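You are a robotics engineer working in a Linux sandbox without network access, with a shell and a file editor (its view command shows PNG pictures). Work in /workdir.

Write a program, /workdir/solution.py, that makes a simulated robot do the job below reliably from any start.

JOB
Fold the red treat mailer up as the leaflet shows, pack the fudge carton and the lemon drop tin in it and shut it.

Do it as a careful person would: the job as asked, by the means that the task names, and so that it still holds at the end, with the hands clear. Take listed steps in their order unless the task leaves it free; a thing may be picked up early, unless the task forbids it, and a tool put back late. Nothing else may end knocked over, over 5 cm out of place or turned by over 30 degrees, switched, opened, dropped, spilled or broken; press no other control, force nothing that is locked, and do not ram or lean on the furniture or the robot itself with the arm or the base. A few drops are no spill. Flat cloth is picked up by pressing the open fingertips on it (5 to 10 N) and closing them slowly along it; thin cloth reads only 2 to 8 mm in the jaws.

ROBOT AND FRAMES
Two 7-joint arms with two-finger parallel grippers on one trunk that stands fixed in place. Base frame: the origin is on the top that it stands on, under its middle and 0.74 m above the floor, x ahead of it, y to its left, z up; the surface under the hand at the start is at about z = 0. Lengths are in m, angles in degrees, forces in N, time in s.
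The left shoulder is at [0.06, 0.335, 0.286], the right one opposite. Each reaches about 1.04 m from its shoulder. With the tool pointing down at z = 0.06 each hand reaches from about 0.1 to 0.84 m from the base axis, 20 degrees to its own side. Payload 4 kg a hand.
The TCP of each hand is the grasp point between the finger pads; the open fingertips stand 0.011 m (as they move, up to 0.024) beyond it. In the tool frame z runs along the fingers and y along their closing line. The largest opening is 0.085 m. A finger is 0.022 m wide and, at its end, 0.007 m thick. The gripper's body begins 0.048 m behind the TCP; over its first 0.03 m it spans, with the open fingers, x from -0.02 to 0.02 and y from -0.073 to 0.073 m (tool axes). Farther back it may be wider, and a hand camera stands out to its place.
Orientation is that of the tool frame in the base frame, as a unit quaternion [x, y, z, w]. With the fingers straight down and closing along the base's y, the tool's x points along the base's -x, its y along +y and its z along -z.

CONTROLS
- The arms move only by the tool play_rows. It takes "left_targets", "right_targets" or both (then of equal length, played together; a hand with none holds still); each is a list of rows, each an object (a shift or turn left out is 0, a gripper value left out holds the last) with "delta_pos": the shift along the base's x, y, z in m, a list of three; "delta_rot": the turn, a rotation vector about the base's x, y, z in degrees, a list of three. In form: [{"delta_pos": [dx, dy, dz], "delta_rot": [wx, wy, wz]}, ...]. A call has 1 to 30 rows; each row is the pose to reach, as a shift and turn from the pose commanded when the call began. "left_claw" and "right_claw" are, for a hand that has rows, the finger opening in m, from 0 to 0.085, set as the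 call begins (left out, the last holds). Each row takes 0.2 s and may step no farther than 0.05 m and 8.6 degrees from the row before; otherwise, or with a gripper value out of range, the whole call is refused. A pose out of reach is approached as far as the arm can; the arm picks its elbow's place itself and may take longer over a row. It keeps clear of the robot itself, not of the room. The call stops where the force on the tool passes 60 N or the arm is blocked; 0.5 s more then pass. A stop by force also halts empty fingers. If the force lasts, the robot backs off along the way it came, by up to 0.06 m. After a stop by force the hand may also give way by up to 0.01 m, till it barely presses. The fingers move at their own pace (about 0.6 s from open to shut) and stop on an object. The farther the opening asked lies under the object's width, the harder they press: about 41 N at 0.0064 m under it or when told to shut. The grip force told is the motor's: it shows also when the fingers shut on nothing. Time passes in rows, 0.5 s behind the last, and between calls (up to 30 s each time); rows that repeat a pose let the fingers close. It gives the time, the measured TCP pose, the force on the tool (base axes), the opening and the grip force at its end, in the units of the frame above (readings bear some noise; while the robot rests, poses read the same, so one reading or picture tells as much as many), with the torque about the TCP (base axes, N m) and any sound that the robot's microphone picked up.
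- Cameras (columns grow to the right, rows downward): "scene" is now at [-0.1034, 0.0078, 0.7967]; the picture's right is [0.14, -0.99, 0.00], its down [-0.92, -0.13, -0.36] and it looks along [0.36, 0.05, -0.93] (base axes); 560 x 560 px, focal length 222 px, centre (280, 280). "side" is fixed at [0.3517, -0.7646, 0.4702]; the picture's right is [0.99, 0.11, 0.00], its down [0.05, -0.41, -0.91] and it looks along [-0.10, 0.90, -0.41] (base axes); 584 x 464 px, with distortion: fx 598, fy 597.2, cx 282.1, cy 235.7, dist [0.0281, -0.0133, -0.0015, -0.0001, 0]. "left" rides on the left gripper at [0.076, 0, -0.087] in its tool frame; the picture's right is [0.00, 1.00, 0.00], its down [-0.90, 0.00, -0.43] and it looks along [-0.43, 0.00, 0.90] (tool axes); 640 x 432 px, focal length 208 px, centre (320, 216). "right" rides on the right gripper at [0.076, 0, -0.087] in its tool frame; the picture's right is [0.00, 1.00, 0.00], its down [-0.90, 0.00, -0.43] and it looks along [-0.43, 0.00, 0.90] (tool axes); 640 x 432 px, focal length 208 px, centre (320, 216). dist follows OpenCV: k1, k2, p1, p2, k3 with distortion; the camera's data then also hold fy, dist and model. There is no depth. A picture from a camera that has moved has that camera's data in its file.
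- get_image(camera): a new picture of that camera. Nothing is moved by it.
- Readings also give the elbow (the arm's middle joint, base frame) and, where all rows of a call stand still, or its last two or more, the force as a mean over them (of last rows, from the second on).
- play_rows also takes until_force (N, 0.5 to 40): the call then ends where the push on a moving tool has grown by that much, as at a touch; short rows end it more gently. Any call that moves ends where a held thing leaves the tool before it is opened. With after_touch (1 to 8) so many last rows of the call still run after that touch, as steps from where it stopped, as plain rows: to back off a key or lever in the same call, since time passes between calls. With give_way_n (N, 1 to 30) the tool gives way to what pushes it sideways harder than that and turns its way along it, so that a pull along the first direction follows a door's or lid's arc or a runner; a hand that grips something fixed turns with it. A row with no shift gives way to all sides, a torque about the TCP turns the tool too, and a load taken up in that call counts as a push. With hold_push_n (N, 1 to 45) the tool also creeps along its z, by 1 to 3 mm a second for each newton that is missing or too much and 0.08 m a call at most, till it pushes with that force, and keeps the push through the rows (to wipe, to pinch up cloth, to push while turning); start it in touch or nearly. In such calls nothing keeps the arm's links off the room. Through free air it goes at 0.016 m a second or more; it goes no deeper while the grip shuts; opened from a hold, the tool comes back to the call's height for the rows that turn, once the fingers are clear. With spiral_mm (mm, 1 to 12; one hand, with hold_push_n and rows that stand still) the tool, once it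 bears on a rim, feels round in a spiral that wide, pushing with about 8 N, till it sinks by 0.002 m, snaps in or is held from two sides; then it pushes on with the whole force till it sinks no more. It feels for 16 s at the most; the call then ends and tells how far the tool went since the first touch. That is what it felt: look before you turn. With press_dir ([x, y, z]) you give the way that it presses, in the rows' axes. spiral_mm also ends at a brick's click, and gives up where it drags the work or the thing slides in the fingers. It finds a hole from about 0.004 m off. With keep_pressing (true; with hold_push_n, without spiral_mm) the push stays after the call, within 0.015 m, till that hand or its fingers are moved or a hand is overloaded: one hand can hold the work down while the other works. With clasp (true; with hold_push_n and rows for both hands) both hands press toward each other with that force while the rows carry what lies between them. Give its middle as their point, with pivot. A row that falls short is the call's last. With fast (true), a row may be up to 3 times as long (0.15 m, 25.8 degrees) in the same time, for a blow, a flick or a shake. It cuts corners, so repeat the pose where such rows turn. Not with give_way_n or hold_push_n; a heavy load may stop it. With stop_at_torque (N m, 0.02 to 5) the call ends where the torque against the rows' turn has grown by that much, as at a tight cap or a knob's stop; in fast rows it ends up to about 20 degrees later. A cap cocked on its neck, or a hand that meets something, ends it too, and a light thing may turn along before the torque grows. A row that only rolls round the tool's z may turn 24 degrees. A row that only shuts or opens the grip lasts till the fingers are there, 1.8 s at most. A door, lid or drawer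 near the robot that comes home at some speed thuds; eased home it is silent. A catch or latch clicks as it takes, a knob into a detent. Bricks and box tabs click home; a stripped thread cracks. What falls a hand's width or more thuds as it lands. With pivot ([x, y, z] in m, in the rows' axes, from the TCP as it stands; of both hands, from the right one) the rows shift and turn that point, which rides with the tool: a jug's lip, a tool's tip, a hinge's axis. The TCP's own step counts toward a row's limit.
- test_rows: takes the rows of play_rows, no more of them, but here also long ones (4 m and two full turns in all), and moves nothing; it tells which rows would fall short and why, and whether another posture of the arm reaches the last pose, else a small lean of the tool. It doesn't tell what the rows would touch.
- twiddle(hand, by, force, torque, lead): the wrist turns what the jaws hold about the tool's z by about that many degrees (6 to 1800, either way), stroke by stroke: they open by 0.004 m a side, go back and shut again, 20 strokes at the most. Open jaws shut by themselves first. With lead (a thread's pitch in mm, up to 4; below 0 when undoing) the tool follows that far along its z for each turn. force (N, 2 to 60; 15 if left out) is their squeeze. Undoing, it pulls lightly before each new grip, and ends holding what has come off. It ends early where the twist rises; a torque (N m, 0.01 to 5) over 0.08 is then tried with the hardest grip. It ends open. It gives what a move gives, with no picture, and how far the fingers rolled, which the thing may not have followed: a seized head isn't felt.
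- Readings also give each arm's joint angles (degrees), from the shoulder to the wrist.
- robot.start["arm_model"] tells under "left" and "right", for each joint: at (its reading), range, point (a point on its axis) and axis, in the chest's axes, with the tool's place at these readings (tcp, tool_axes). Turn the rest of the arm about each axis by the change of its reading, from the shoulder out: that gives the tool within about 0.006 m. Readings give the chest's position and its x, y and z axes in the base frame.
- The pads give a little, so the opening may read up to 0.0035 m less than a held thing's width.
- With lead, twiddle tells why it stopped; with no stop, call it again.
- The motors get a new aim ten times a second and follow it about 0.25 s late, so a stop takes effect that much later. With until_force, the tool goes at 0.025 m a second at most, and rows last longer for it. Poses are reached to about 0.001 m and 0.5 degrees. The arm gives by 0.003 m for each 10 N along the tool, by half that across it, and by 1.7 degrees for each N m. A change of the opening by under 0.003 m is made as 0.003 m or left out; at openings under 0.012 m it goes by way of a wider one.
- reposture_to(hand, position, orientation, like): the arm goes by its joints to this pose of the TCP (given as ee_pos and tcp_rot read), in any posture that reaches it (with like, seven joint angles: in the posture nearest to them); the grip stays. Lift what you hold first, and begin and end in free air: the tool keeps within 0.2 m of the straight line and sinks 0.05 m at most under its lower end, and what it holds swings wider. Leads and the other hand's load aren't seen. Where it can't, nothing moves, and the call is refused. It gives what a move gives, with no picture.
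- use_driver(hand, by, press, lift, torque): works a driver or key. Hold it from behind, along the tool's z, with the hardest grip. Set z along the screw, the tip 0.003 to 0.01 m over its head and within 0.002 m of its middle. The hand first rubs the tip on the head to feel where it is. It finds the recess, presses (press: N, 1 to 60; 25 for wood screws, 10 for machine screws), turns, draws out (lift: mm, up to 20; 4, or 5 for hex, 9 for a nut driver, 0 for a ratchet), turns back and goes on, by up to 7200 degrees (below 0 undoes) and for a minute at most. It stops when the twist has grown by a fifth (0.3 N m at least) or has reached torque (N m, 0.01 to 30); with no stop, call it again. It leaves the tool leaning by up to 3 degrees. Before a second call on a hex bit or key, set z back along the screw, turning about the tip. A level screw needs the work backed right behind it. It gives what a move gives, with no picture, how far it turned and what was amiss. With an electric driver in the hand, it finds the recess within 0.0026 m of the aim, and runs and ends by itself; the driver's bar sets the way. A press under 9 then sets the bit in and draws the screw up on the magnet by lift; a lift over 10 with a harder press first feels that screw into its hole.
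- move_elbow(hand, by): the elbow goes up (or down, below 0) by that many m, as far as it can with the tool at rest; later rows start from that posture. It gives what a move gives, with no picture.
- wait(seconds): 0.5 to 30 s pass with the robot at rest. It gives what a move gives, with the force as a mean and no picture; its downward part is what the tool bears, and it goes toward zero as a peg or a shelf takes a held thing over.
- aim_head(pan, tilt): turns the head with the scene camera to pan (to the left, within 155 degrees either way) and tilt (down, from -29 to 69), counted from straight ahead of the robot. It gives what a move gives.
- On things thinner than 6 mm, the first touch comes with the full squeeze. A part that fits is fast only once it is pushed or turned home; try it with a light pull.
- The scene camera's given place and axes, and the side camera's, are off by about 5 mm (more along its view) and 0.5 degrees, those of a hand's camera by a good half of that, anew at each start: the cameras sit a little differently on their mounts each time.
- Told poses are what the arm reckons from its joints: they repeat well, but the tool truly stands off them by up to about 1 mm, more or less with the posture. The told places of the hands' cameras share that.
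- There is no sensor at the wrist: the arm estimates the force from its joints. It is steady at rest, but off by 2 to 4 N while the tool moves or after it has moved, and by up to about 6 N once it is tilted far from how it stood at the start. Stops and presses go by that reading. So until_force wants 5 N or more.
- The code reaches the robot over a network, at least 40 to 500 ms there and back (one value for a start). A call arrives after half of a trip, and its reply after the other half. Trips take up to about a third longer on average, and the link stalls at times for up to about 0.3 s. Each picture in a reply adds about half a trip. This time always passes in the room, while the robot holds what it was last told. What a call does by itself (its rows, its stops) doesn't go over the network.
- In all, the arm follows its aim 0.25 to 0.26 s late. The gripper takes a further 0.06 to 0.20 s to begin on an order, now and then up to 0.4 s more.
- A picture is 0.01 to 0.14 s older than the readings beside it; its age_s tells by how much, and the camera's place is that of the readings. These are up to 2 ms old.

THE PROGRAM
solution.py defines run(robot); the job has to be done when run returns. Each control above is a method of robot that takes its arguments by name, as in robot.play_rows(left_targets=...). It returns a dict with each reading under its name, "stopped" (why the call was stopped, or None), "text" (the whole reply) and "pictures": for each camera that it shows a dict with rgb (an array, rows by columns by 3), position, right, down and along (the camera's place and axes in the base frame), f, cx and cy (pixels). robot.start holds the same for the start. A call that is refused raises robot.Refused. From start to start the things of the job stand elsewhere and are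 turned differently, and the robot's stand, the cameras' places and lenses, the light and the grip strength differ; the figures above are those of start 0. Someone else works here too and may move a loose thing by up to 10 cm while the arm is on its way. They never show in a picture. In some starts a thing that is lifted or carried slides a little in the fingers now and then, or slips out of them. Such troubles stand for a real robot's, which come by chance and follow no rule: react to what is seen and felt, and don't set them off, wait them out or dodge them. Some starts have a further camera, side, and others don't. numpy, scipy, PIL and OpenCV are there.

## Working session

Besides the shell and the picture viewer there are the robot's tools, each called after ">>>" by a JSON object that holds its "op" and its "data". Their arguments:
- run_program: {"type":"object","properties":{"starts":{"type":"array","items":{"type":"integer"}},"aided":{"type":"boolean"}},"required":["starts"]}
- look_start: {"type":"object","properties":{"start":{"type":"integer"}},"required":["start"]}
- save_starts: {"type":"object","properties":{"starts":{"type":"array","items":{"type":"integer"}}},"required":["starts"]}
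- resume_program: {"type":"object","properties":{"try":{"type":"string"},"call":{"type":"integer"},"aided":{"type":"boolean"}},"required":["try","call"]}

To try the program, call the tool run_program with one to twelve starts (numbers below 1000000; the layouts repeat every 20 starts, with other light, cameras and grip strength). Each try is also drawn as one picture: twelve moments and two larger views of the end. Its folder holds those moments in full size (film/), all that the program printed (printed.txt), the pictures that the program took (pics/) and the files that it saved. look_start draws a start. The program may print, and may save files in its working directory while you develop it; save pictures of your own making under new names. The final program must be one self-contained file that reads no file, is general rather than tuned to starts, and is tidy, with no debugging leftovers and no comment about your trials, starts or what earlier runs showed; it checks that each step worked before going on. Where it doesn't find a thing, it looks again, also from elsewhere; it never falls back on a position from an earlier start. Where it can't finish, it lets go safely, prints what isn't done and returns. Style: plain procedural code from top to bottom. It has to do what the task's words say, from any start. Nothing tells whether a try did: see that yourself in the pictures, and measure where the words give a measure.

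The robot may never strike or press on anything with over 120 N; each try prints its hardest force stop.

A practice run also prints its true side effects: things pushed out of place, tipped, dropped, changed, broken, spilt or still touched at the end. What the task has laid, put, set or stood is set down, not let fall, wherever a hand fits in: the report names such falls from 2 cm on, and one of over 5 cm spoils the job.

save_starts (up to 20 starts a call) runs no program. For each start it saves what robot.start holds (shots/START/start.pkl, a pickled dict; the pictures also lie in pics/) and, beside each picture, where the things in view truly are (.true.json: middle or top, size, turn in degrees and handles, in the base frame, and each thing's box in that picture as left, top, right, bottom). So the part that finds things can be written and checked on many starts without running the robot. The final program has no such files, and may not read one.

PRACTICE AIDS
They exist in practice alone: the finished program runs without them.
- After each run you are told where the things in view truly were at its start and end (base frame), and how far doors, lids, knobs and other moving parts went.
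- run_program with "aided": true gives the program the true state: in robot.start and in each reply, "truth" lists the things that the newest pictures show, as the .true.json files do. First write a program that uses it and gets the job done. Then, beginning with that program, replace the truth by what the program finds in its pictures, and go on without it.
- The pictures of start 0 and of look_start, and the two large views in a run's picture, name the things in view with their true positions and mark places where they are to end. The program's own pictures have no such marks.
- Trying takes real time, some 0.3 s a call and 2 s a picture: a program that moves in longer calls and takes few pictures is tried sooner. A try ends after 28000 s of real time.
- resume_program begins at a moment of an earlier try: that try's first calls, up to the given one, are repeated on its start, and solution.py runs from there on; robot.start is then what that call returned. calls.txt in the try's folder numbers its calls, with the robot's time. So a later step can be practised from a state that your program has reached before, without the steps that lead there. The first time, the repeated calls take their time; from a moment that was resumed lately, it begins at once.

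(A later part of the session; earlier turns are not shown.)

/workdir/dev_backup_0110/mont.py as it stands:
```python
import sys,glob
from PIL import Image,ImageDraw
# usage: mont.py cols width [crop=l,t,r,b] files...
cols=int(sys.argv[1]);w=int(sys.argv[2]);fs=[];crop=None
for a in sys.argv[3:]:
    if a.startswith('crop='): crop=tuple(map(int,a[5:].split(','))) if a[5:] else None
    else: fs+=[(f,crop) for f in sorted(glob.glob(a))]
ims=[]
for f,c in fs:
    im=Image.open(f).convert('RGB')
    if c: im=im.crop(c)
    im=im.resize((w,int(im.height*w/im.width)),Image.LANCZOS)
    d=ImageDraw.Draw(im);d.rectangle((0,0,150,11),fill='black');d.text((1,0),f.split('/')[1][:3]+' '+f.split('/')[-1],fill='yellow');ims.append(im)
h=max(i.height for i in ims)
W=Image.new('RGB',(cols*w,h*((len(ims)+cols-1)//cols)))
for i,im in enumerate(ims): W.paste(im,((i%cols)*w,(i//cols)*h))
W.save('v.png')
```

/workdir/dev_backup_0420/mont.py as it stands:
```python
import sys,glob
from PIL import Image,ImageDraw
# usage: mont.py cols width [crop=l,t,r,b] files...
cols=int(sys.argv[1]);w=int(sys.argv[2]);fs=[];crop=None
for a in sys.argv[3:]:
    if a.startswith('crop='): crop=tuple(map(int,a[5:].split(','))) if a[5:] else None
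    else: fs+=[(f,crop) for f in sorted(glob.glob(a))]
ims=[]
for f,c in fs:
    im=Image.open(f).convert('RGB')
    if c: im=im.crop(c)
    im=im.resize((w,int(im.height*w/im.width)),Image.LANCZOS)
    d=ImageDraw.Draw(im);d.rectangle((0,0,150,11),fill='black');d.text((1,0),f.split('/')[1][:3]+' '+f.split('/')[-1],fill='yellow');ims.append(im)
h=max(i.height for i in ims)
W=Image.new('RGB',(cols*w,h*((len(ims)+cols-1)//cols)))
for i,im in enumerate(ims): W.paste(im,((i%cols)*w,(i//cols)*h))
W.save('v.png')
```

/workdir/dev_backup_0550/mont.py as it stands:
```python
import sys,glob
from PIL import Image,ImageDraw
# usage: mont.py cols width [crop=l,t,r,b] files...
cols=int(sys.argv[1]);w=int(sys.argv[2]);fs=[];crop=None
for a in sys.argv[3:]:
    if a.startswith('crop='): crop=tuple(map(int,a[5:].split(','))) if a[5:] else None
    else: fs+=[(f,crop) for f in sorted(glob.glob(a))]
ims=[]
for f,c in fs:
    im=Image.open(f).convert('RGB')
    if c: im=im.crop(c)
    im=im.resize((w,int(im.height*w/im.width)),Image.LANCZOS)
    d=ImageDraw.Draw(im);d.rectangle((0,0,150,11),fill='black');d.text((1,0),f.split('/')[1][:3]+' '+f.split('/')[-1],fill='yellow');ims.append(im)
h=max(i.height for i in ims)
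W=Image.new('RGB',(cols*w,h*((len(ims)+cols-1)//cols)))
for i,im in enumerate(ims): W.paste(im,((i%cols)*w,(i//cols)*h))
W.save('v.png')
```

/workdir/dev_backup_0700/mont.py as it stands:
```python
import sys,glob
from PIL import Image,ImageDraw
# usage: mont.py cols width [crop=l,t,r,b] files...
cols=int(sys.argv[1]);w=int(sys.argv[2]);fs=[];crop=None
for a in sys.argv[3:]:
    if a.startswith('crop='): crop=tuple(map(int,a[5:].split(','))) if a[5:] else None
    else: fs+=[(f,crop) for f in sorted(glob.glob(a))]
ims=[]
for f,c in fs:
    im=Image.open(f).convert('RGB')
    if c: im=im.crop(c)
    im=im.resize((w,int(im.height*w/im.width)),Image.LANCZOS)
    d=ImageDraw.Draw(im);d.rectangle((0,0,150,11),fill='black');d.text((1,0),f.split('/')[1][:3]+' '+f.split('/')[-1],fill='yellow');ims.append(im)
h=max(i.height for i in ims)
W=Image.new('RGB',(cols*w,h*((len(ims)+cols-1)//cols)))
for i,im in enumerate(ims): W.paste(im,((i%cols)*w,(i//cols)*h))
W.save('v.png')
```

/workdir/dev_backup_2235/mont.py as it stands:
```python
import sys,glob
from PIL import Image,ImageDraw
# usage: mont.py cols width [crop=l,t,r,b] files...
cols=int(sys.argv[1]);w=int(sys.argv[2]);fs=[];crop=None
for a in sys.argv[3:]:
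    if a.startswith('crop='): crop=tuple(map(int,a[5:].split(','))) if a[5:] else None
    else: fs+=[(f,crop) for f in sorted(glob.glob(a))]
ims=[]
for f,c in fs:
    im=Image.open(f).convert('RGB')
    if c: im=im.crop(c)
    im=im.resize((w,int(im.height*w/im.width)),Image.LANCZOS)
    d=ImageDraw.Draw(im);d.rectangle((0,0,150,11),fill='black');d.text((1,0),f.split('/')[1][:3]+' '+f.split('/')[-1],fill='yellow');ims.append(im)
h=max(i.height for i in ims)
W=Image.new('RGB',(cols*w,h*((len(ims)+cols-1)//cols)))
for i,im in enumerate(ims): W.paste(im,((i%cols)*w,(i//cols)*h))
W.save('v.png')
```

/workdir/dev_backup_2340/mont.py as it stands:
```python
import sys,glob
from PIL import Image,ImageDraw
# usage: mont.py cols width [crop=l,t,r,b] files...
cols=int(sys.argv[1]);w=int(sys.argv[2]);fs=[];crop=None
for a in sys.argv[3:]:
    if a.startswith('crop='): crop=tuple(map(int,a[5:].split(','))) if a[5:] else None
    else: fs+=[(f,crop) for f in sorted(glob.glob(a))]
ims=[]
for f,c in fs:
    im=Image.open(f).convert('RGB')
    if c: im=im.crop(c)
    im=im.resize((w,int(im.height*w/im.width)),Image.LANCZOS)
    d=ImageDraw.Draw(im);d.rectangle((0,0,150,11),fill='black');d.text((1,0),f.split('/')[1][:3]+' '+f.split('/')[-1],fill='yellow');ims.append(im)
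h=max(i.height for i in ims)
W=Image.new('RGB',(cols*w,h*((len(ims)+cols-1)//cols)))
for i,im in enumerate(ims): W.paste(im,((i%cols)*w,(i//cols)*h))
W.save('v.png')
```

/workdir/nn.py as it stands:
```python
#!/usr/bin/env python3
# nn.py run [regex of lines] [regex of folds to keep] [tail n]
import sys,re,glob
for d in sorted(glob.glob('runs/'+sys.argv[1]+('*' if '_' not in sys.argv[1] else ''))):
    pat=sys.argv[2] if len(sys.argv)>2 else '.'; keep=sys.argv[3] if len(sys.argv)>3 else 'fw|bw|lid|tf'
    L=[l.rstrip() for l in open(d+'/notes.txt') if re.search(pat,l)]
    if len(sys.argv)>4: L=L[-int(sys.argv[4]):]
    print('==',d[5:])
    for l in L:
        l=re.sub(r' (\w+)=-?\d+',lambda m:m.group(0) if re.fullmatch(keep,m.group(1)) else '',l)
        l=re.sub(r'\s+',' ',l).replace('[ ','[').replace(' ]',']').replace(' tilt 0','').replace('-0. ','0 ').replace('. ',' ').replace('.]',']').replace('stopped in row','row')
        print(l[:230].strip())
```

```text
truly, at the start (base frame, m): red treat mailer middle [0.322, 0.154, 0.002], turned 83.0 degrees; fudge carton middle [0.222, -0.066, 0.009], turned -23.0 degrees; red treat mailer inside top [0.318, 0.154, 0.003], turned 83.0 degrees; lemon drop tin middle [0.216, -0.198, 0.009], turned 118.0 degrees; red treat mailer right front ear middle [0.415, 0.255, 0.002], turned to -0.0 degrees (shut 90.0, open 0.0); red treat mailer right inner wall middle [0.346, 0.338, 0.002], turned to -0.0 degrees (shut 90.0, open 0.0); red treat mailer right wall top middle [0.342, 0.307, 0.002], turned to -0.0 degrees (shut 90.0, open 0.0); red treat mailer right outer wall middle [0.338, 0.275, 0.002], turned to -0.0 degrees (shut 90.0, open 0.0); red treat mailer left inner wall middle [0.299, -0.031, 0.002], turned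 to -0.0 degrees (shut 90.0, open 0.0); red treat mailer left wall top middle [0.303, 0.0, 0.002], turned to -0.0 degrees (shut 90.0, open 0.0); red treat mailer left front ear middle [0.387, 0.032, 0.002], turned to -0.0 degrees (shut 90.0, open 0.0); red treat mailer left outer wall middle [0.307, 0.032, 0.002], turned to -0.0 degrees (shut 90.0, open 0.0); red treat mailer front wall middle [0.402, 0.143, 0.002], turned to 0.0 degrees (shut 90.0, open 0.0); red treat mailer right back ear middle [0.258, 0.275, 0.002], turned to 0.0 degrees (shut 90.0, open 0.0); mailer leaflet middle [0.658, 0.115, 0.133], turned -82.0 degrees; red treat mailer left back ear middle [0.23, 0.052, 0.002], turned to 0.0 degrees (shut 90.0, open 0.0)
truly, at the end (base frame, m): red treat mailer middle [0.392, -0.008, 0.002], turned 180.0 degrees; fudge carton middle [0.419, -0.028, 0.012], turned 0.0 degrees; red treat mailer inside top [0.392, -0.012, 0.003], turned 180.0 degrees; lemon drop tin middle [0.342, -0.009, 0.012], turned 79.0 degrees; red treat mailer right wall top middle [0.302, -0.008, 0.06], turned to 91.0 degrees (shut 90.0, open 0.0); red treat mailer back wall middle [0.392, -0.059, 0.031], turned to 91.2 degrees (shut 90.0, open 0.0); red treat mailer lid middle [0.392, -0.008, 0.057], turned to 91.5 degrees (shut 90.0, open 0.0); red treat mailer front wall middle [0.392, 0.044, 0.03], turned to 89.3 degrees (shut 90.0, open 0.0); red treat mailer right back ear middle [0.302, -0.036, 0.029], turned to 89.4 degrees (shut 90.0, open 0.0); red treat mailer tuck flap middle [0.392, 0.041, 0.029], turned to 88.1 degrees (shut 90.0, open 0.0); red treat mailer right front ear middle [0.302, 0.022, 0.029], turned to 89.4 degrees (shut 90.0, open 0.0); red treat mailer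 right lid wing middle [0.311, -0.009, 0.036], turned to 91.4 degrees (shut 90.0, open 0.0); red treat mailer right inner wall middle [0.306, -0.008, 0.031], turned to 88.3 degrees (shut 90.0, open 0.0); red treat mailer right outer wall middle [0.299, -0.008, 0.031], turned to 89.5 degrees (shut 90.0, open 0.0); red treat mailer left wall top middle [0.482, -0.008, 0.059], turned to 91.7 degrees (shut 90.0, open 0.0); red treat mailer left back ear middle [0.482, -0.036, 0.029], turned to 89.5 degrees (shut 90.0, open 0.0)
truly, parts that move: red treat mailer right front ear turns from 90 (shut) to 0 (open) degrees: -0 at the start, -27.9 to 160 on the way, 89.4 at the end; red treat mailer right inner wall turns from 90 (shut) to 0 (open) degrees: -0 at the start, -0 to 110 on the way, 88.3 at the end; red treat mailer right wall top turns from 90 (shut) to 0 (open) degrees: -0 at the start, -1 to 99.1 on the way, 91 at the end; red treat mailer right outer wall turns from 90 (shut) to 0 (open) degrees: -0 at the start, -0.2 to 90.4 on the way, 89.5 at the end; red treat mailer left inner wall turns from 90 (shut) to 0 (open) degrees: -0 at the start, -0 to 109.8 on the way, 87.6 at the end; red treat mailer left wall top turns from 90 (shut) to 0 (open) degrees: -0 at the start, -0 to 98.7 on the way, 91.7 at the end; red treat mailer left front ear turns from 90 (shut) to 0 (open) degrees: -0 at the start, -27.9 to 159.8 on the way, 89.4 at the end; red treat mailer left outer wall turns from 90 (shut) to 0 (open) degrees: -0 at the start, -0 to 90.5 on the way, 89.5 at the end
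The mailer is folded, packed and shut.

start 884: the program ran to its end; ended at 797 s after 397 calls; force stops 0; side effects: none; picture: runs/097_start884/film.png
truly, at the start (base frame, m): red treat mailer middle [0.285, -0.172, 0.002], turned 70.0 degrees; fudge carton middle [0.381, 0.161, 0.009], turned 78.0 degrees; red treat mailer inside top [0.281, -0.171, 0.003], turned 70.0 degrees; lemon drop tin middle [0.249, 0.097, 0.009], turned -16.0 degrees; red treat mailer front wall middle [0.36, -0.2, 0.002], turned to 0.0 degrees (shut 90.0, open 0.0); red treat mailer left front ear middle [0.321, -0.305, 0.002], turned to -0.0 degrees (shut 90.0, open 0.0); red treat mailer right inner wall middle [0.349, 0.003, 0.002], turned to -0.0 degrees (shut 90.0, open 0.0); red treat mailer right wall top middle [0.339, -0.027, 0.002], turned to -0.0 degrees (shut 90.0, open 0.0); red treat mailer right front ear middle [0.398, -0.094, 0.002], turned to -0.0 degrees (shut 90.0, open 0.0); red treat mailer left outer wall middle [0.243, -0.287, 0.002], turned to -0.0 degrees (shut 90.0, open 0.0); red treat mailer left wall top middle [0.232, -0.317, 0.002], turned to -0.0 degrees (shut 90.0, open 0.0); red treat mailer right outer wall middle [0.327, -0.057, 0.002], turned to -0.0 degrees (shut 90.0, open 0.0); red treat mailer left inner wall middle [0.221, -0.347, 0.002], turned to -0.0 degrees (shut 90.0, open 0.0); red treat mailer right back ear middle [0.25, -0.039, 0.002], turned to 0.0 degrees (shut 90.0, open 0.0); red treat mailer left back ear middle [0.172, -0.25, 0.002], turned to 0.0 degrees (shut 90.0, open 0.0); red treat mailer back wall middle [0.209, -0.144, 0.002], turned to -0.0 degrees (shut 90.0, open 0.0)
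truly, at the end (base frame, m): red treat mailer middle [0.396, 0.01, 0.002], turned 0.0 degrees; fudge carton middle [0.423, 0.024, 0.012], turned -179.0 degrees; red treat mailer inside top [0.396, 0.014, 0.003], turned 0.0 degrees; lemon drop tin middle [0.345, 0.01, 0.012], turned 35.0 degrees; red treat mailer left wall top middle [0.305, 0.011, 0.059], turned to 91.5 degrees (shut 90.0, open 0.0); red treat mailer back wall middle [0.396, 0.061, 0.031], turned to 91.2 degrees (shut 90.0, open 0.0); red treat mailer lid middle [0.396, 0.011, 0.057], turned to 91.5 degrees (shut 90.0, open 0.0); red treat mailer left back ear middle [0.306, 0.039, 0.029], turned to 89.4 degrees (shut 90.0, open 0.0); red treat mailer front wall middle [0.395, -0.042, 0.03], turned to 89.3 degrees (shut 90.0, open 0.0); red treat mailer left lid wing middle [0.314, 0.012, 0.036], turned to 91.1 degrees (shut 90.0, open 0.0); red treat mailer tuck flap middle [0.395, -0.039, 0.029], turned to 88.1 degrees (shut 90.0, open 0.0); red treat mailer left front ear middle [0.305, -0.019, 0.029], turned to 89.4 degrees (shut 90.0, open 0.0); red treat mailer left inner wall middle [0.309, 0.011, 0.031], turned to 87.7 degrees (shut 90.0, open 0.0); red treat mailer left outer wall middle [0.302, 0.011, 0.031], turned to 89.5 degrees (shut 90.0, open 0.0); red treat mailer right wall top middle [0.486, 0.01, 0.059], turned to 91.3 degrees (shut 90.0, open 0.0); red treat mailer right back ear middle [0.486, 0.038, 0.029], turned to 89.4 degrees (shut 90.0, open 0.0)
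truly, parts that move: red treat mailer front wall turns from 90 (shut) to 0 (open) degrees: 0 at the start, 0 to 146.2 on the way, 89.3 at the end; red treat mailer left front ear turns from 90 (shut) to 0 (open) degrees: -0 at the start, -27.6 to 162.3 on the way, 89.4 at the end; red treat mailer right inner wall turns from 90 (shut) to 0 (open) degrees: -0 at the start, -0 to 110.5 on the way, 88 at the end; red treat mailer right wall top turns from 90 (shut) to 0 (open) degrees: -0 at the start, -1 to 99.1 on the way, 91.3 at the end; red treat mailer right front ear turns from 90 (shut) to 0 (open) degrees: -0 at the start, -27.6 to 162.8 on the way, 89.4 at the end; red treat mailer left outer wall turns from 90 (shut) to 0 (open) degrees: -0 at the start, -0 to 90.5 on the way, 89.5 at the end; red treat mailer left wall top turns from 90 (shut) to 0 (open) degrees: -0 at the start, -0 to 99 on the way, 91.5 at the end; red treat mailer right outer wall turns from 90 (shut) to 0 (open) degrees: -0 at the start, -0.2 to 90.5 on the way, 89.5 at the end
The mailer is folded, packed and shut.

start 906: the program ran to its end; ended at 648 s after 396 calls; force stops 0; side effects: none; picture: runs/097_start906/film.png
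truly, at the start (base frame, m): red treat mailer middle [0.32, 0.131, 0.002], turned 101.0 degrees; fudge carton middle [0.194, -0.201, 0.009], turned -158.0 degrees; red treat mailer inside top [0.316, 0.13, 0.003], turned 101.0 degrees; lemon drop tin middle [0.412, -0.16, 0.009], turned 172.0 degrees; red treat mailer front wall middle [0.399, 0.147, 0.002], turned to 0.0 degrees (shut 90.0, open 0.0); mailer leaflet middle [0.637, 0.252, 0.133], turned -74.0 degrees; red treat mailer right front ear middle [0.376, 0.257, 0.002], turned to -0.0 degrees (shut 90.0, open 0.0); red treat mailer right outer wall middle [0.296, 0.251, 0.002], turned to -0.0 degrees (shut 90.0, open 0.0); red treat mailer right wall top middle [0.29, 0.283, 0.002], turned to -0.0 degrees (shut 90.0, open 0.0); red treat mailer left front ear middle [0.42, 0.036, 0.002], turned to -0.0 degrees (shut 90.0, open 0.0); red treat mailer right inner wall middle [0.284, 0.314, 0.002], turned to -0.0 degrees (shut 90.0, open 0.0); red treat mailer back wall middle [0.241, 0.115, 0.002], turned to -0.0 degrees (shut 90.0, open 0.0); red treat mailer left inner wall middle [0.357, -0.052, 0.002], turned to -0.0 degrees (shut 90.0, open 0.0); red treat mailer right back ear middle [0.221, 0.226, 0.002], turned to 0.0 degrees (shut 90.0, open 0.0); red treat mailer left outer wall middle [0.345, 0.011, 0.002], turned to -0.0 degrees (shut 90.0, open 0.0); red treat mailer left wall top middle [0.351, -0.021, 0.002], turned to -0.0 degrees (shut 90.0, open 0.0)
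truly, at the end (base frame, m): red treat mailer middle [0.396, -0.013, 0.002], turned -180.0 degrees; fudge carton middle [0.424, -0.027, 0.012], turned -180.0 degrees; red treat mailer inside top [0.396, -0.017, 0.003], turned -180.0 degrees; lemon drop tin middle [0.345, -0.013, 0.012], turned 147.0 degrees; red treat mailer right wall top middle [0.306, -0.014, 0.059], turned to 91.4 degrees (shut 90.0, open 0.0); red treat mailer back wall middle [0.396, -0.064, 0.031], turned to 91.2 degrees (shut 90.0, open 0.0); red treat mailer lid middle [0.396, -0.013, 0.057], turned to 91.5 degrees (shut 90.0, open 0.0); red treat mailer right back ear middle [0.306, -0.042, 0.029], turned to 89.4 degrees (shut 90.0, open 0.0); red treat mailer right lid wing middle [0.315, -0.015, 0.036], turned to 92.4 degrees (shut 90.0, open 0.0); red treat mailer front wall middle [0.396, 0.039, 0.03], turned to 89.3 degrees (shut 90.0, open 0.0); red treat mailer tuck flap middle [0.396, 0.036, 0.029], turned to 88.1 degrees (shut 90.0, open 0.0); red treat mailer right inner wall middle [0.31, -0.014, 0.031], turned to 87.9 degrees (shut 90.0, open 0.0); red treat mailer right outer wall middle [0.302, -0.014, 0.031], turned to 89.5 degrees (shut 90.0, open 0.0); red treat mailer right front ear middle [0.306, 0.016, 0.029], turned to 89.4 degrees (shut 90.0, open 0.0); red treat mailer left wall top middle [0.486, -0.012, 0.059], turned to 92.3 degrees (shut 90.0, open 0.0); red treat mailer left back ear middle [0.486, -0.041, 0.029], turned to 89.5 degrees (shut 90.0, open 0.0)
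truly, parts that move: red treat mailer front wall turns from 90 (shut) to 0 (open) degrees: 0 at the start, 0 to 146.9 on the way, 89.3 at the end; red treat mailer right front ear turns from 90 (shut) to 0 (open) degrees: -0 at the start, -27.9 to 162.1 on the way, 89.4 at the end; red treat mailer right outer wall turns from 90 (shut) to 0 (open) degrees: -0 at the start, -0.1 to 90.5 on the way, 89.5 at the end; red treat mailer right wall top turns from 90 (shut) to 0 (open) degrees: -0 at the start, -1 to 98.5 on the way, 91.4 at the end; red treat mailer left front ear turns from 90 (shut) to 0 (open) degrees: -0 at the start, -27.9 to 160.7 on the way, 89.4 at the end; red treat mailer right inner wall turns from 90 (shut) to 0 (open) degrees: -0 at the start, -0 to 109.7 on the way, 87.9 at the end; red treat mailer back wall turns from 90 (shut) to 0 (open) degrees: -0 at the start, -0 to 140.9 on the way, 91.2 at the end; red treat mailer left inner wall turns from 90 (shut) to 0 (open) degrees: -0 at the start, -0 to 110.7 on the way, 87 at the end
The mailer is folded, packed and shut.

start 927: the program ran to its end; ended at 666 s after 409 calls; force stops 0; side effects: none; picture: runs/097_start927/film.png
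truly, at the start (base frame, m): red treat mailer middle [0.375, 0.115, 0.002], turned 40.0 degrees; fudge carton middle [0.456, -0.075, 0.009], turned 88.0 degrees; red treat mailer inside top [0.372, 0.118, 0.003], turned 40.0 degrees; lemon drop tin middle [0.209, -0.129, 0.009], turned -114.0 degrees; red treat mailer left front ear middle [0.34, -0.018, 0.002], turned to -0.0 degrees (shut 90.0, open 0.0); red treat mailer right back ear middle [0.41, 0.248, 0.002], turned to 0.0 degrees (shut 90.0, open 0.0); red treat mailer right outer wall middle [0.468, 0.195, 0.002], turned to -0.0 degrees (shut 90.0, open 0.0); red treat mailer right wall top middle [0.493, 0.215, 0.002], turned to -0.0 degrees (shut 90.0, open 0.0); red treat mailer back wall middle [0.323, 0.177, 0.002], turned to -0.0 degrees (shut 90.0, open 0.0); red treat mailer front wall middle [0.427, 0.054, 0.002], turned to 0.0 degrees (shut 90.0, open 0.0); red treat mailer right inner wall middle [0.517, 0.236, 0.002], turned to -0.0 degrees (shut 90.0, open 0.0); red treat mailer right lid wing middle [0.35, 0.304, 0.002], turned to 0.0 degrees (shut 90.0, open 0.0); red treat mailer right front ear middle [0.512, 0.128, 0.002], turned to -0.0 degrees (shut 90.0, open 0.0); red treat mailer lid middle [0.272, 0.237, 0.002], turned to -0.0 degrees (shut 90.0, open 0.0); mailer leaflet middle [0.669, 0.186, 0.133], turned -95.0 degrees; red treat mailer left outer wall middle [0.281, 0.036, 0.002], turned to -0.0 degrees (shut 90.0, open 0.0)
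truly, at the end (base frame, m): red treat mailer middle [0.397, -0.01, 0.002], turned -178.0 degrees; fudge carton middle [0.424, -0.023, 0.012], turned 1.0 degrees; red treat mailer inside top [0.397, -0.014, 0.003], turned -178.0 degrees; lemon drop tin middle [0.346, -0.006, 0.012], turned -167.0 degrees; red treat mailer right wall top middle [0.307, -0.013, 0.06], turned to 91.0 degrees (shut 90.0, open 0.0); red treat mailer back wall middle [0.399, -0.061, 0.031], turned to 91.2 degrees (shut 90.0, open 0.0); red treat mailer lid middle [0.397, -0.011, 0.057], turned to 91.5 degrees (shut 90.0, open 0.0); red treat mailer right back ear middle [0.308, -0.042, 0.029], turned to 89.4 degrees (shut 90.0, open 0.0); red treat mailer right lid wing middle [0.315, -0.014, 0.036], turned to 90.7 degrees (shut 90.0, open 0.0); red treat mailer front wall middle [0.395, 0.042, 0.03], turned to 89.2 degrees (shut 90.0, open 0.0); red treat mailer tuck flap middle [0.395, 0.039, 0.029], turned to 88.1 degrees (shut 90.0, open 0.0); red treat mailer right inner wall middle [0.311, -0.013, 0.031], turned to 88.3 degrees (shut 90.0, open 0.0); red treat mailer right outer wall middle [0.303, -0.013, 0.031], turned to 89.5 degrees (shut 90.0, open 0.0); red treat mailer right front ear middle [0.306, 0.016, 0.029], turned to 89.4 degrees (shut 90.0, open 0.0); red treat mailer left wall top middle [0.487, -0.007, 0.059], turned to 92.6 degrees (shut 90.0, open 0.0); red treat mailer left back ear middle [0.488, -0.035, 0.029], turned to 89.5 degrees (shut 90.0, open 0.0)
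truly, parts that move: red treat mailer left front ear turns from 90 (shut) to 0 (open) degrees: -0 at the start, -27.9 to 159.9 on the way, 89.4 at the end; red treat mailer right back ear turns from 90 (shut) to 0 (open) degrees: 0 at the start, -8.3 to 147.2 on the way, 89.4 at the end; red treat mailer right outer wall turns from 90 (shut) to 0 (open) degrees: -0 at the start, -0.1 to 90.5 on the way, 89.5 at the end; red treat mailer right wall top turns from 90 (shut) to 0 (open) degrees: -0 at the start, -1 to 99 on the way, 91 at the end; red treat mailer back wall turns from 90 (shut) to 0 (open) degrees: -0 at the start, -0 to 140.1 on the way, 91.2 at the end; red treat mailer front wall turns from 90 (shut) to 0 (open) degrees: 0 at the start, 0 to 146.9 on the way, 89.2 at the end; red treat mailer right inner wall turns from 90 (shut) to 0 (open) degrees: -0 at the start, -0 to 109.9 on the way, 88.3 at the end; red treat mailer right lid wing turns from 90 (shut) to 0 (open) degrees: 0 at the start, -1 to 160.4 on the way, 90.7 at the end
The mailer is folded, packed and shut.

start 948: the program ran to its end; ended at 344 s after 211 calls; force stops 0; side effects: none; picture: runs/097_start948/film.png
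truly, at the start (base frame, m): red treat mailer middle [0.256, 0.175, 0.002], turned -113.0 degrees; fudge carton middle [0.435, -0.175, 0.009], turned 79.0 degrees; red treat mailer inside top [0.26, 0.174, 0.003], turned -113.0 degrees; lemon drop tin middle [0.137, -0.165, 0.009], turned -24.0 degrees; red treat mailer left lid wing middle [0.443, 0.207, 0.002], turned to 0.0 degrees (shut 90.0, open 0.0); red treat mailer left back ear middle [0.373, 0.248, 0.002], turned to 0.0 degrees (shut 90.0, open 0.0); red treat mailer lid middle [0.403, 0.113, 0.002], turned to -0.0 degrees (shut 90.0, open 0.0); red treat mailer left wall top middle [0.317, 0.318, 0.002], turned to -0.0 degrees (shut 90.0, open 0.0); red treat mailer left inner wall middle [0.329, 0.347, 0.002], turned to -0.0 degrees (shut 90.0, open 0.0); red treat mailer left outer wall middle [0.304, 0.288, 0.002], turned to -0.0 degrees (shut 90.0, open 0.0); red treat mailer tuck flap middle [0.472, 0.083, 0.002], turned to -0.0 degrees (shut 90.0, open 0.0); mailer leaflet middle [0.674, 0.091, 0.133], turned -93.0 degrees; red treat mailer back wall middle [0.33, 0.144, 0.002], turned to -0.0 degrees (shut 90.0, open 0.0); red treat mailer right lid wing middle [0.362, 0.018, 0.002], turned to 0.0 degrees (shut 90.0, open 0.0); red treat mailer left front ear middle [0.228, 0.31, 0.002], turned to -0.0 degrees (shut 90.0, open 0.0); red treat mailer right back ear middle [0.285, 0.041, 0.002], turned to 0.0 degrees (shut 90.0, open 0.0)
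truly, at the end (base frame, m): red treat mailer middle [0.414, -0.031, 0.002], turned 90.0 degrees; fudge carton middle [0.44, -0.32, 0.009], turned 0.0 degrees; red treat mailer inside top [0.41, -0.031, 0.003], turned 90.0 degrees; lemon drop tin middle [0.332, -0.32, 0.009], turned -86.0 degrees; red treat mailer tuck flap middle [0.327, -0.031, 0.178], turned to 31.0 degrees (shut 90.0, open 0.0); red treat mailer right lid wing middle [0.333, 0.072, 0.106], turned to 0.2 degrees (shut 90.0, open 0.0); red treat mailer left lid wing middle [0.333, -0.134, 0.106], turned to 0.4 degrees (shut 90.0, open 0.0); red treat mailer lid middle [0.333, -0.031, 0.105], turned to 0.6 degrees (shut 90.0, open 0.0); red treat mailer left front ear middle [0.444, -0.121, 0.03], turned to 90.8 degrees (shut 90.0, open 0.0); red treat mailer right front ear middle [0.444, 0.056, 0.03], turned to 96.5 degrees (shut 90.0, open 0.0); red treat mailer front wall middle [0.466, -0.031, 0.03], turned to 87.9 degrees (shut 90.0, open 0.0); red treat mailer left back ear middle [0.376, -0.124, 0.034], turned to 83.0 degrees (shut 90.0, open 0.0); red treat mailer right back ear middle [0.376, 0.062, 0.034], turned to 81.6 degrees (shut 90.0, open 0.0); red treat mailer right outer wall middle [0.414, 0.092, 0.002], turned to 0.2 degrees (shut 90.0, open 0.0); red treat mailer right wall top middle [0.414, 0.124, 0.002], turned to -0.9 degrees (shut 90.0, open 0.0); red treat mailer right inner wall middle [0.414, 0.155, 0.002], turned to 0.8 degrees (shut 90.0, open 0.0)
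truly, parts that move: red treat mailer left lid wing turns from 90 (shut) to 0 (open) degrees: 0 at the start, 0 to 0.5 on the way, 0.4 at the end; red treat mailer left back ear turns from 90 (shut) to 0 (open) degrees: 0 at the start, -9.2 to 148.2 on the way, 83 at the end; red treat mailer lid turns from 90 (shut) to 0 (open) degrees: -0 at the start, -0.1 to 7 on the way, 0.6 at the end; red treat mailer left wall top turns from 90 (shut) to 0 (open) degrees: -0 at the start, -0 to 0.1 on the way, 0 at the end; red treat mailer left inner wall turns from 90 (shut) to 0 (open) degrees: -0 at the start, -0 to -0 on the way, -0 at the end; red treat mailer left outer wall turns from 90 (shut) to 0 (open) degrees: -0 at the start, -0 to 0.3 on the way, 0.2 at the end; red treat mailer tuck flap turns from 90 (shut) to 0 (open) degrees: -0 at the start, -0 to 104.8 on the way, 31 at the end; red treat mailer back wall turns from 90 (shut) to 0 (open) degrees: -0 at the start, -0 to 140.5 on the way, 73.9 at the end
Stopped because an ear does not stay folded in. Not done: folding the mailer up, packing the carton and the tin, shutting the lid.

start 969: the program ran to its end; ended at 581 s after 402 calls; force stops 0; side effects: none; picture: runs/097_start969/film.png
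truly, at the start (base frame, m): red treat mailer middle [0.198, 0.223, 0.002], turned -93.0 degrees; fudge carton middle [0.365, -0.12, 0.009], turned -76.0 degrees; red treat mailer inside top [0.202, 0.223, 0.003], turned -93.0 degrees; lemon drop tin middle [0.425, -0.264, 0.009], turned 50.0 degrees; red treat mailer left lid wing middle [0.362, 0.319, 0.002], turned to 0.0 degrees (shut 90.0, open 0.0); red treat mailer tuck flap middle [0.432, 0.212, 0.002], turned to -0.0 degrees (shut 90.0, open 0.0); red treat mailer right lid wing middle [0.352, 0.113, 0.002], turned to 0.0 degrees (shut 90.0, open 0.0); red treat mailer lid middle [0.357, 0.216, 0.002], turned to -0.0 degrees (shut 90.0, open 0.0); red treat mailer right back ear middle [0.271, 0.107, 0.002], turned to 0.0 degrees (shut 90.0, open 0.0); red treat mailer left back ear middle [0.282, 0.332, 0.002], turned to 0.0 degrees (shut 90.0, open 0.0); mailer leaflet middle [0.677, 0.15, 0.133], turned -96.0 degrees; red treat mailer right inner wall middle [0.189, 0.037, 0.002], turned to -0.0 degrees (shut 90.0, open 0.0); red treat mailer back wall middle [0.278, 0.219, 0.002], turned to -0.0 degrees (shut 90.0, open 0.0); red treat mailer right wall top middle [0.19, 0.069, 0.002], turned to -0.0 degrees (shut 90.0, open 0.0); red treat mailer right outer wall middle [0.192, 0.101, 0.002], turned to -0.0 degrees (shut 90.0, open 0.0); red treat mailer left outer wall middle [0.204, 0.346, 0.002], turned to -0.0 degrees (shut 90.0, open 0.0)
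truly, at the end (base frame, m): red treat mailer middle [0.396, -0.013, 0.002], turned -179.0 degrees; fudge carton middle [0.424, -0.028, 0.012], turned 0.0 degrees; red treat mailer inside top [0.396, -0.017, 0.003], turned -179.0 degrees; lemon drop tin middle [0.344, -0.011, 0.012], turned 41.0 degrees; red treat mailer right wall top middle [0.306, -0.014, 0.059], turned to 91.0 degrees (shut 90.0, open 0.0); red treat mailer back wall middle [0.397, -0.064, 0.031], turned to 91.2 degrees (shut 90.0, open 0.0); red treat mailer lid middle [0.396, -0.013, 0.057], turned to 91.5 degrees (shut 90.0, open 0.0); red treat mailer right back ear middle [0.307, -0.043, 0.029], turned to 89.4 degrees (shut 90.0, open 0.0); red treat mailer right lid wing middle [0.315, -0.015, 0.036], turned to 91.2 degrees (shut 90.0, open 0.0); red treat mailer front wall middle [0.396, 0.039, 0.03], turned to 89.3 degrees (shut 90.0, open 0.0); red treat mailer tuck flap middle [0.396, 0.036, 0.029], turned to 88.1 degrees (shut 90.0, open 0.0); red treat mailer right inner wall middle [0.31, -0.014, 0.031], turned to 88.2 degrees (shut 90.0, open 0.0); red treat mailer right front ear middle [0.306, 0.015, 0.029], turned to 89.4 degrees (shut 90.0, open 0.0); red treat mailer right outer wall middle [0.303, -0.014, 0.031], turned to 89.5 degrees (shut 90.0, open 0.0); red treat mailer left wall top middle [0.487, -0.012, 0.059], turned to 92.8 degrees (shut 90.0, open 0.0); red treat mailer left back ear middle [0.487, -0.04, 0.029], turned to 89.5 degrees (shut 90.0, open 0.0)
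truly, parts that move: red treat mailer left lid wing turns from 90 (shut) to 0 (open) degrees: 0 at the start, -0.6 to 157.4 on the way, 88.9 at the end; red treat mailer tuck flap turns from 90 (shut) to 0 (open) degrees: -0 at the start, -1.6 to 118.3 on the way, 88.1 at the end; red treat mailer right lid wing turns from 90 (shut) to 0 (open) degrees: 0 at the start, -0.7 to 161.8 on the way, 91.2 at the end; red treat mailer lid turns from 90 (shut) to 0 (open) degrees: -0 at the start, -19.2 to 91.5 on the way, 91.5 at the end; red treat mailer right back ear turns from 90 (shut) to 0 (open) degrees: 0 at the start, -9.2 to 148.2 on the way, 89.4 at the end; red treat mailer left back ear turns from 90 (shut) to 0 (open) degrees: 0 at the start, -9.2 to 145.2 on the way, 89.5 at the end; red treat mailer right inner wall turns from 90 (shut) to 0 (open) degrees: -0 at the start, -0 to 109.8 on the way, 88.2 at the end; red treat mailer back wall turns from 90 (shut) to 0 (open) degrees: -0 at the start, -0 to 140.5 on the way, 91.2 at the end
The mailer is folded, packed and shut.

start 998: the program ran to its end; ended at 610 s after 411 calls; force stops 0; side effects: none; picture: runs/097_start998/film.png
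truly, at the start (base frame, m): red treat mailer middle [0.546, 0.045, 0.002], turned 155.0 degrees; fudge carton middle [0.248, -0.135, 0.009], turned -148.0 degrees; red treat mailer inside top [0.545, 0.042, 0.003], turned 155.0 degrees; lemon drop tin middle [0.225, 0.217, 0.009], turned 30.0 degrees; red treat mailer lid middle [0.48, -0.099, 0.002], turned to -0.0 degrees (shut 90.0, open 0.0); red treat mailer tuck flap middle [0.448, -0.168, 0.002], turned to -0.0 degrees (shut 90.0, open 0.0); red treat mailer right lid wing middle [0.386, -0.056, 0.002], turned to 0.0 degrees (shut 90.0, open 0.0); mailer leaflet middle [0.48, -0.33, 0.133], turned 180.0 degrees; red treat mailer back wall middle [0.513, -0.028, 0.002], turned to -0.0 degrees (shut 90.0, open 0.0); red treat mailer left lid wing middle [0.573, -0.143, 0.002], turned to 0.0 degrees (shut 90.0, open 0.0); red treat mailer right back ear middle [0.411, 0.021, 0.002], turned to 0.0 degrees (shut 90.0, open 0.0); red treat mailer right front ear middle [0.477, 0.164, 0.002], turned to -0.0 degrees (shut 90.0, open 0.0); red treat mailer left back ear middle [0.615, -0.073, 0.002], turned to 0.0 degrees (shut 90.0, open 0.0); red treat mailer front wall middle [0.58, 0.118, 0.002], turned to 0.0 degrees (shut 90.0, open 0.0); red treat mailer right outer wall middle [0.435, 0.097, 0.002], turned to -0.0 degrees (shut 90.0, open 0.0); red treat mailer right wall top middle [0.406, 0.11, 0.002], turned to -0.0 degrees (shut 90.0, open 0.0)
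truly, at the end (base frame, m): red treat mailer middle [0.426, 0.071, 0.002], turned 0.0 degrees; fudge carton middle [0.453, 0.083, 0.012], turned -179.0 degrees; red treat mailer inside top [0.426, 0.075, 0.003], turned 0.0 degrees; lemon drop tin middle [0.375, 0.066, 0.012], turned 66.0 degrees; red treat mailer left wall top middle [0.335, 0.071, 0.059], turned to 92.9 degrees (shut 90.0, open 0.0); red treat mailer left back ear middle [0.336, 0.1, 0.029], turned to 89.5 degrees (shut 90.0, open 0.0); red treat mailer left lid wing middle [0.344, 0.072, 0.036], turned to 91.0 degrees (shut 90.0, open 0.0); red treat mailer lid middle [0.426, 0.071, 0.057], turned to 91.5 degrees (shut 90.0, open 0.0); red treat mailer left inner wall middle [0.339, 0.071, 0.031], turned to 86.4 degrees (shut 90.0, open 0.0); red treat mailer left outer wall middle [0.332, 0.071, 0.031], turned to 89.5 degrees (shut 90.0, open 0.0); red treat mailer back wall middle [0.426, 0.122, 0.031], turned to 91.2 degrees (shut 90.0, open 0.0); red treat mailer left front ear middle [0.335, 0.042, 0.029], turned to 89.4 degrees (shut 90.0, open 0.0); red treat mailer tuck flap middle [0.425, 0.022, 0.029], turned to 88.1 degrees (shut 90.0, open 0.0); red treat mailer front wall middle [0.425, 0.019, 0.03], turned to 89.3 degrees (shut 90.0, open 0.0); red treat mailer right wall top middle [0.516, 0.071, 0.059], turned to 91.7 degrees (shut 90.0, open 0.0); mailer leaflet middle [0.48, -0.33, 0.133], turned 180.0 degrees
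truly, parts that move: red treat mailer lid turns from 90 (shut) to 0 (open) degrees: -0 at the start, -19.7 to 91.5 on the way, 91.5 at the end; red treat mailer tuck flap turns from 90 (shut) to 0 (open) degrees: -0 at the start, -1.6 to 116.9 on the way, 88.1 at the end; red treat mailer right lid wing turns from 90 (shut) to 0 (open) degrees: 0 at the start, -0.6 to 160.5 on the way, 90.6 at the end; red treat mailer back wall turns from 90 (shut) to 0 (open) degrees: -0 at the start, -0 to 140.2 on the way, 91.2 at the end; red treat mailer left lid wing turns from 90 (shut) to 0 (open) degrees: 0 at the start, -0.5 to 161.4 on the way, 91 at the end; red treat mailer right back ear turns from 90 (shut) to 0 (open) degrees: 0 at the start, -8.4 to 146.9 on the way, 89.4 at the end; red treat mailer right front ear turns from 90 (shut) to 0 (open) degrees: -0 at the start, -27.9 to 162.4 on the way, 89.4 at the end; red treat mailer left back ear turns from 90 (shut) to 0 (open) degrees: 0 at the start, -8.4 to 145.8 on the way, 89.5 at the end
The mailer is folded, packed and shut.
```

```bash
cd /workdir; python3 nn.py 097_start842 . 'fw|bw|lid' 40; python3 nn.py 097_start948 . 'bw|rfe|rbe' 26; grep -h held runs/097*/notes.txt | grep -v '>' | awk '{print $4,$5,$NF}' | tr '\n' ';'
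```

```text
== 097_start842
416 #224 curled L d[0 -0.1 0.3] z48.6 F[4 -2 4]
419 #228 FOLD row~50
419 #231 LOC [79 48 16] moved [1.2 -1.6 -0.2] row~52
438 #241 half 30.7 L d[0.5 -0.5 1.5] z62.3 F[3 1 6]
> #242 row 3 (left hand): the held thing left the tool; the commanded pose i
449 #248 down 9.6 L d[0 -0.2 8] z42.5 F[-1 0 18] 0
454 #252 pressed L d[-0.1 -1.3 7.9] z86.3 F[0 0 20] 1
460 #256 side gripped 9.6 L d[-0.3 -0.9 -0.4] z51.9 F[2 -1 2]
462 #257 lid moved R d[0 1 -0.5] z146.6 F[-1 4 -4]
466 #263 LOC [90 40 47] moved [2.9 2.8 -0.2]
486 #273 half 30.7 R d[0.5 -0.7 1.7] z62.5 F[0 -1 0]
495 #279 down 9.6 R d[1 -1.6 9.2] z43.7 F[-3 -4 16] 1
503 #285 pressed R d[1.3 1.5 12.1] z84.1 F[-4 3 22] 2
507 #291 LOC [86 61 60] moved [-2.1 -0.4 -0.1] lid~0
517 #294 lid gripped 2.6 R d[0.1 0.3 -0.1] z147.0 F[-2 1 -2]
523 #299 LOC [88 31 31] moved [-0.9 -0.4 -0.5]
526 #300 lid moved R d[1 -0.8 -0.2] z137.0 F[0 1 -3]
531 #302 near carton 63.8 [92.1] ? ?
536 #305 picked 41.9 0 -0.0 L d[-0.1 0.2 -0.1] z25.1 F[1 0 1]
> #307 row 4 (left hand): the force on the tool changed by as much as was as
544 #308 lowered L d[0 0 0] z33.9 F[0 -2 1]
552 #311 lid moved R d[0.2 -0.2 -0.1] z147.4 F[-1 2 -3]
552 #314 LOC [87 51 27] moved [-0.8 -1 -0.2]
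552 #315 near packed carton 41.6 [47.5] ? ?
552 #315 near packed tin 0.0 [0] ? ?
552 #315 in box [28.8 13.6 1.3]
556 #316 lid moved R d[-0.2 -0.2 -0.8] z136.8 F[2 1 -1]
559 #318 near tin 77.9 [100] ? ?
564 #321 picked 50.2 0 0.0 L d[-0.9 0.6 -0.4] z23.4 F[2 -2 2]
> #323 row 4 (left hand): the force on the tool changed by as much as was as
572 #324 lowered L d[0 0 0] z39.3 F[6 -1 4]
580 #327 lid moved R d[0.2 -0.4 -0.4] z147.4 F[0 1 -2]
580 #330 LOC [88 49 32] moved [-0.1 -0.8 -0.3]
580 #331 near packed carton 35.3 [43.6] ? ?
580 #331 near packed tin 18.9 [41.7] ? ?
580 #331 in box [28.5 14.9 1.3]
585 #336 items tin 69.1 ?
588 #340 LOC [88 48 30] moved [0.1 0.3 0.1]
591 #344 LOC [88 68 27] moved [-0.5 0.9 -0.2]
591 #345 GIVEUP the tin lies too near the box to be picked up
== 097_start948
206 #126 LOC [82 37 38] moved [1 0.1 0.1] bw~82
206 #127 FOLD bw~85
223 #134 LOC [79 82 82] moved [-0.5 0 0] bw~82
229 #137 wall gripped 2.9
234 #141 LOC [80 19 35] moved [2.3 0.6 -0.3]
240 #146 LOC [87 22 40] moved [-0.4 0.2 0.1] bw~76
251 #149 ear R d[0.1 -0.1 0] z35.0 F[2 -1 -1]
261 #152 ear R d[-0.4 0.5 -0.3] z52.0 F[0 -1 -2]
264 #157 LOC [81 17 42] moved [0 0.1 0.2] bw~72
264 #159 FOLD lbe~85 [0 428 1508]
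264 #159 FOLD lfe~85 [0 372 1056]
270 #162 wall gripped 3.3
280 #169 LOC [83 43 32] moved [-0.1 1.1 0]
283 #173 LOC [75 40 28] moved [-0.2 -0.3 -0.1] bw~72
293 #176 ear L d[0 0.4 -0.1] z34.9 F[2 -1 0]
303 #179 ear L d[-0.4 0 -0.4] z51.9 F[-1 0 0]
306 #184 LOC [72 42 31] moved [0.2 0 -0.1] bw~73
306 #186 FOLD rbe~85 [0 343 1335]
306 #186 FOLD rfe~5 [404 610 0]
317 #189 ear L d[0 -0.3 -0.4] z51.9 F[-1 1 1]
320 #194 LOC [72 45 25] moved [-0.7 0.1 0.1] bw~73
320 #196 FOLD rfe~5 [384 577 0]
331 #199 ear L d[-0.6 0.5 -0.4] z51.9 F[-1 1 0]
334 #204 LOC [72 43 34] moved [0.5 0.1 -0] bw~73
334 #206 FOLD rfe~5 [381 578 0]
334 #207 GIVEUP an ear does not stay folded in
-1.0 85.7 30];-1.3 85.7 34];-1.5 85.7 34];-1.6 86.0 36];-1.2 85.4 30];-0.0 85.4 27];-0.4 85.4 32];-0.5 85.4 35];-1.0 85.6 31];-0.9 85.6 28];-0.9 85.6 31];-1.0 86.0 32];-1.1 85.7 30];-1.3 85.7 32];-1.3 85.7 33];-1.6 85.7 36];-1.5 85.5 30];-1.1 85.5 27];-1.2 85.5 29];-1.4 85.5 30];-1.3 85.6 30];-1.4 85.6 32];-1.0 85.6 31];-1.7 85.6 34];-1.4 85.6 31];-1.3 85.6 33];-1.2 85.6 33];-1.4 85.6 35];-1.2 85.5 31];-1.2 85.5 28];-1.0 85.5 28];-1.7 86.1 32];-0.6 85.5 30];-1.1 85.5 31];-0.8 85.5 32];-1.1 85.5 34];-1.4 85.6 31];-0.8 85.6 27];-1.0 85.6 30];-1.1 85.6 32];-1.4 85.6 29];-1.2 85.6 30];-0.8 85.6 33];-1.1 85.6 34];-0.9 85.6 31];-1.0 85.6 29];-0.9 85.6 29];-1.2 85.6 36];
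```

```bash
cd /workdir && ls runs/097_start842/pics/*.png | tail -14 | xargs -n1 basename | tr '\n' ' '; echo; ls runs/097_start948/pics/*.png | tail -14 | xargs -n1 basename | tr '\n' ' '; tail -n 12 runs/097_start842/looks.jsonl | cut -c1-60;  tail -n 14 runs/097_start948/looks.jsonl | cut -c1-40
```

```text
356_scene.png 357_left.png 358_right.png 359_left.png 362_scene.png 363_left.png 364_right.png 366_scene.png 367_left.png 368_right.png 370_scene.png 371_left.png 372_right.png 373_scene.png 
207_right.png 208_scene.png 209_left.png 215_scene.png 216_left.png 217_right.png 218_scene.png 219_left.png 225_scene.png 226_left.png 227_right.png 228_scene.png 229_left.png 230_scene.png {"n": 330, "tag": "", "items": {"carton": [404.7, 73.5, 114.
{"n": 331, "tag": "", "items": {"carton": [404.7, 73.5, 114.
{"n": 334, "tag": "", "items": {"carton": [404.7, 73.5, 114.
{"n": 335, "tag": "", "items": {"carton": [404.7, 73.5, 114.
{"n": 336, "tag": "", "items": {"carton": [404.7, 73.5, 114.
{"n": 338, "tag": "", "items": {"carton": [404.7, 73.5, 114.
{"n": 339, "tag": "", "items": {"carton": [404.7, 73.5, 114.
{"n": 340, "tag": "", "items": {"carton": [404.7, 73.5, 114.
{"n": 342, "tag": "", "items": {"carton": [404.7, 73.5, 114.
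{"n": 343, "tag": "", "items": {"carton": [404.7, 73.5, 114.
{"n": 344, "tag": "", "items": {"carton": [404.7, 73.5, 114.
{"n": 345, "tag": "", "items": {"carton": [404.7, 73.5, 114.
{"n": 184, "tag": "", "items": {"carton"
{"n": 185, "tag": "", "items": {"carton"
{"n": 186, "tag": "", "items": {"carton"
{"n": 192, "tag": "", "items": {"carton"
{"n": 193, "tag": "", "items": {"carton"
{"n": 194, "tag": "", "items": {"carton"
{"n": 195, "tag": "", "items": {"carton"
{"n": 196, "tag": "", "items": {"carton"
{"n": 202, "tag": "", "items": {"carton"
{"n": 203, "tag": "", "items": {"carton"
{"n": 204, "tag": "", "items": {"carton"
{"n": 205, "tag": "", "items": {"carton"
{"n": 206, "tag": "", "items": {"carton"
{"n": 207, "tag": "", "items": {"carton"
```

```bash
cd /workdir && python3 dev/mont.py 2 720 runs/097_start842/pics/359_left.png crop=140,100,500,343 runs/097_start842/pics/362_scene.png crop= runs/097_start948/pics/209_left.png crop=140,100,500,343 runs/097_start948/pics/208_scene.png
```

```text
(no output)
```

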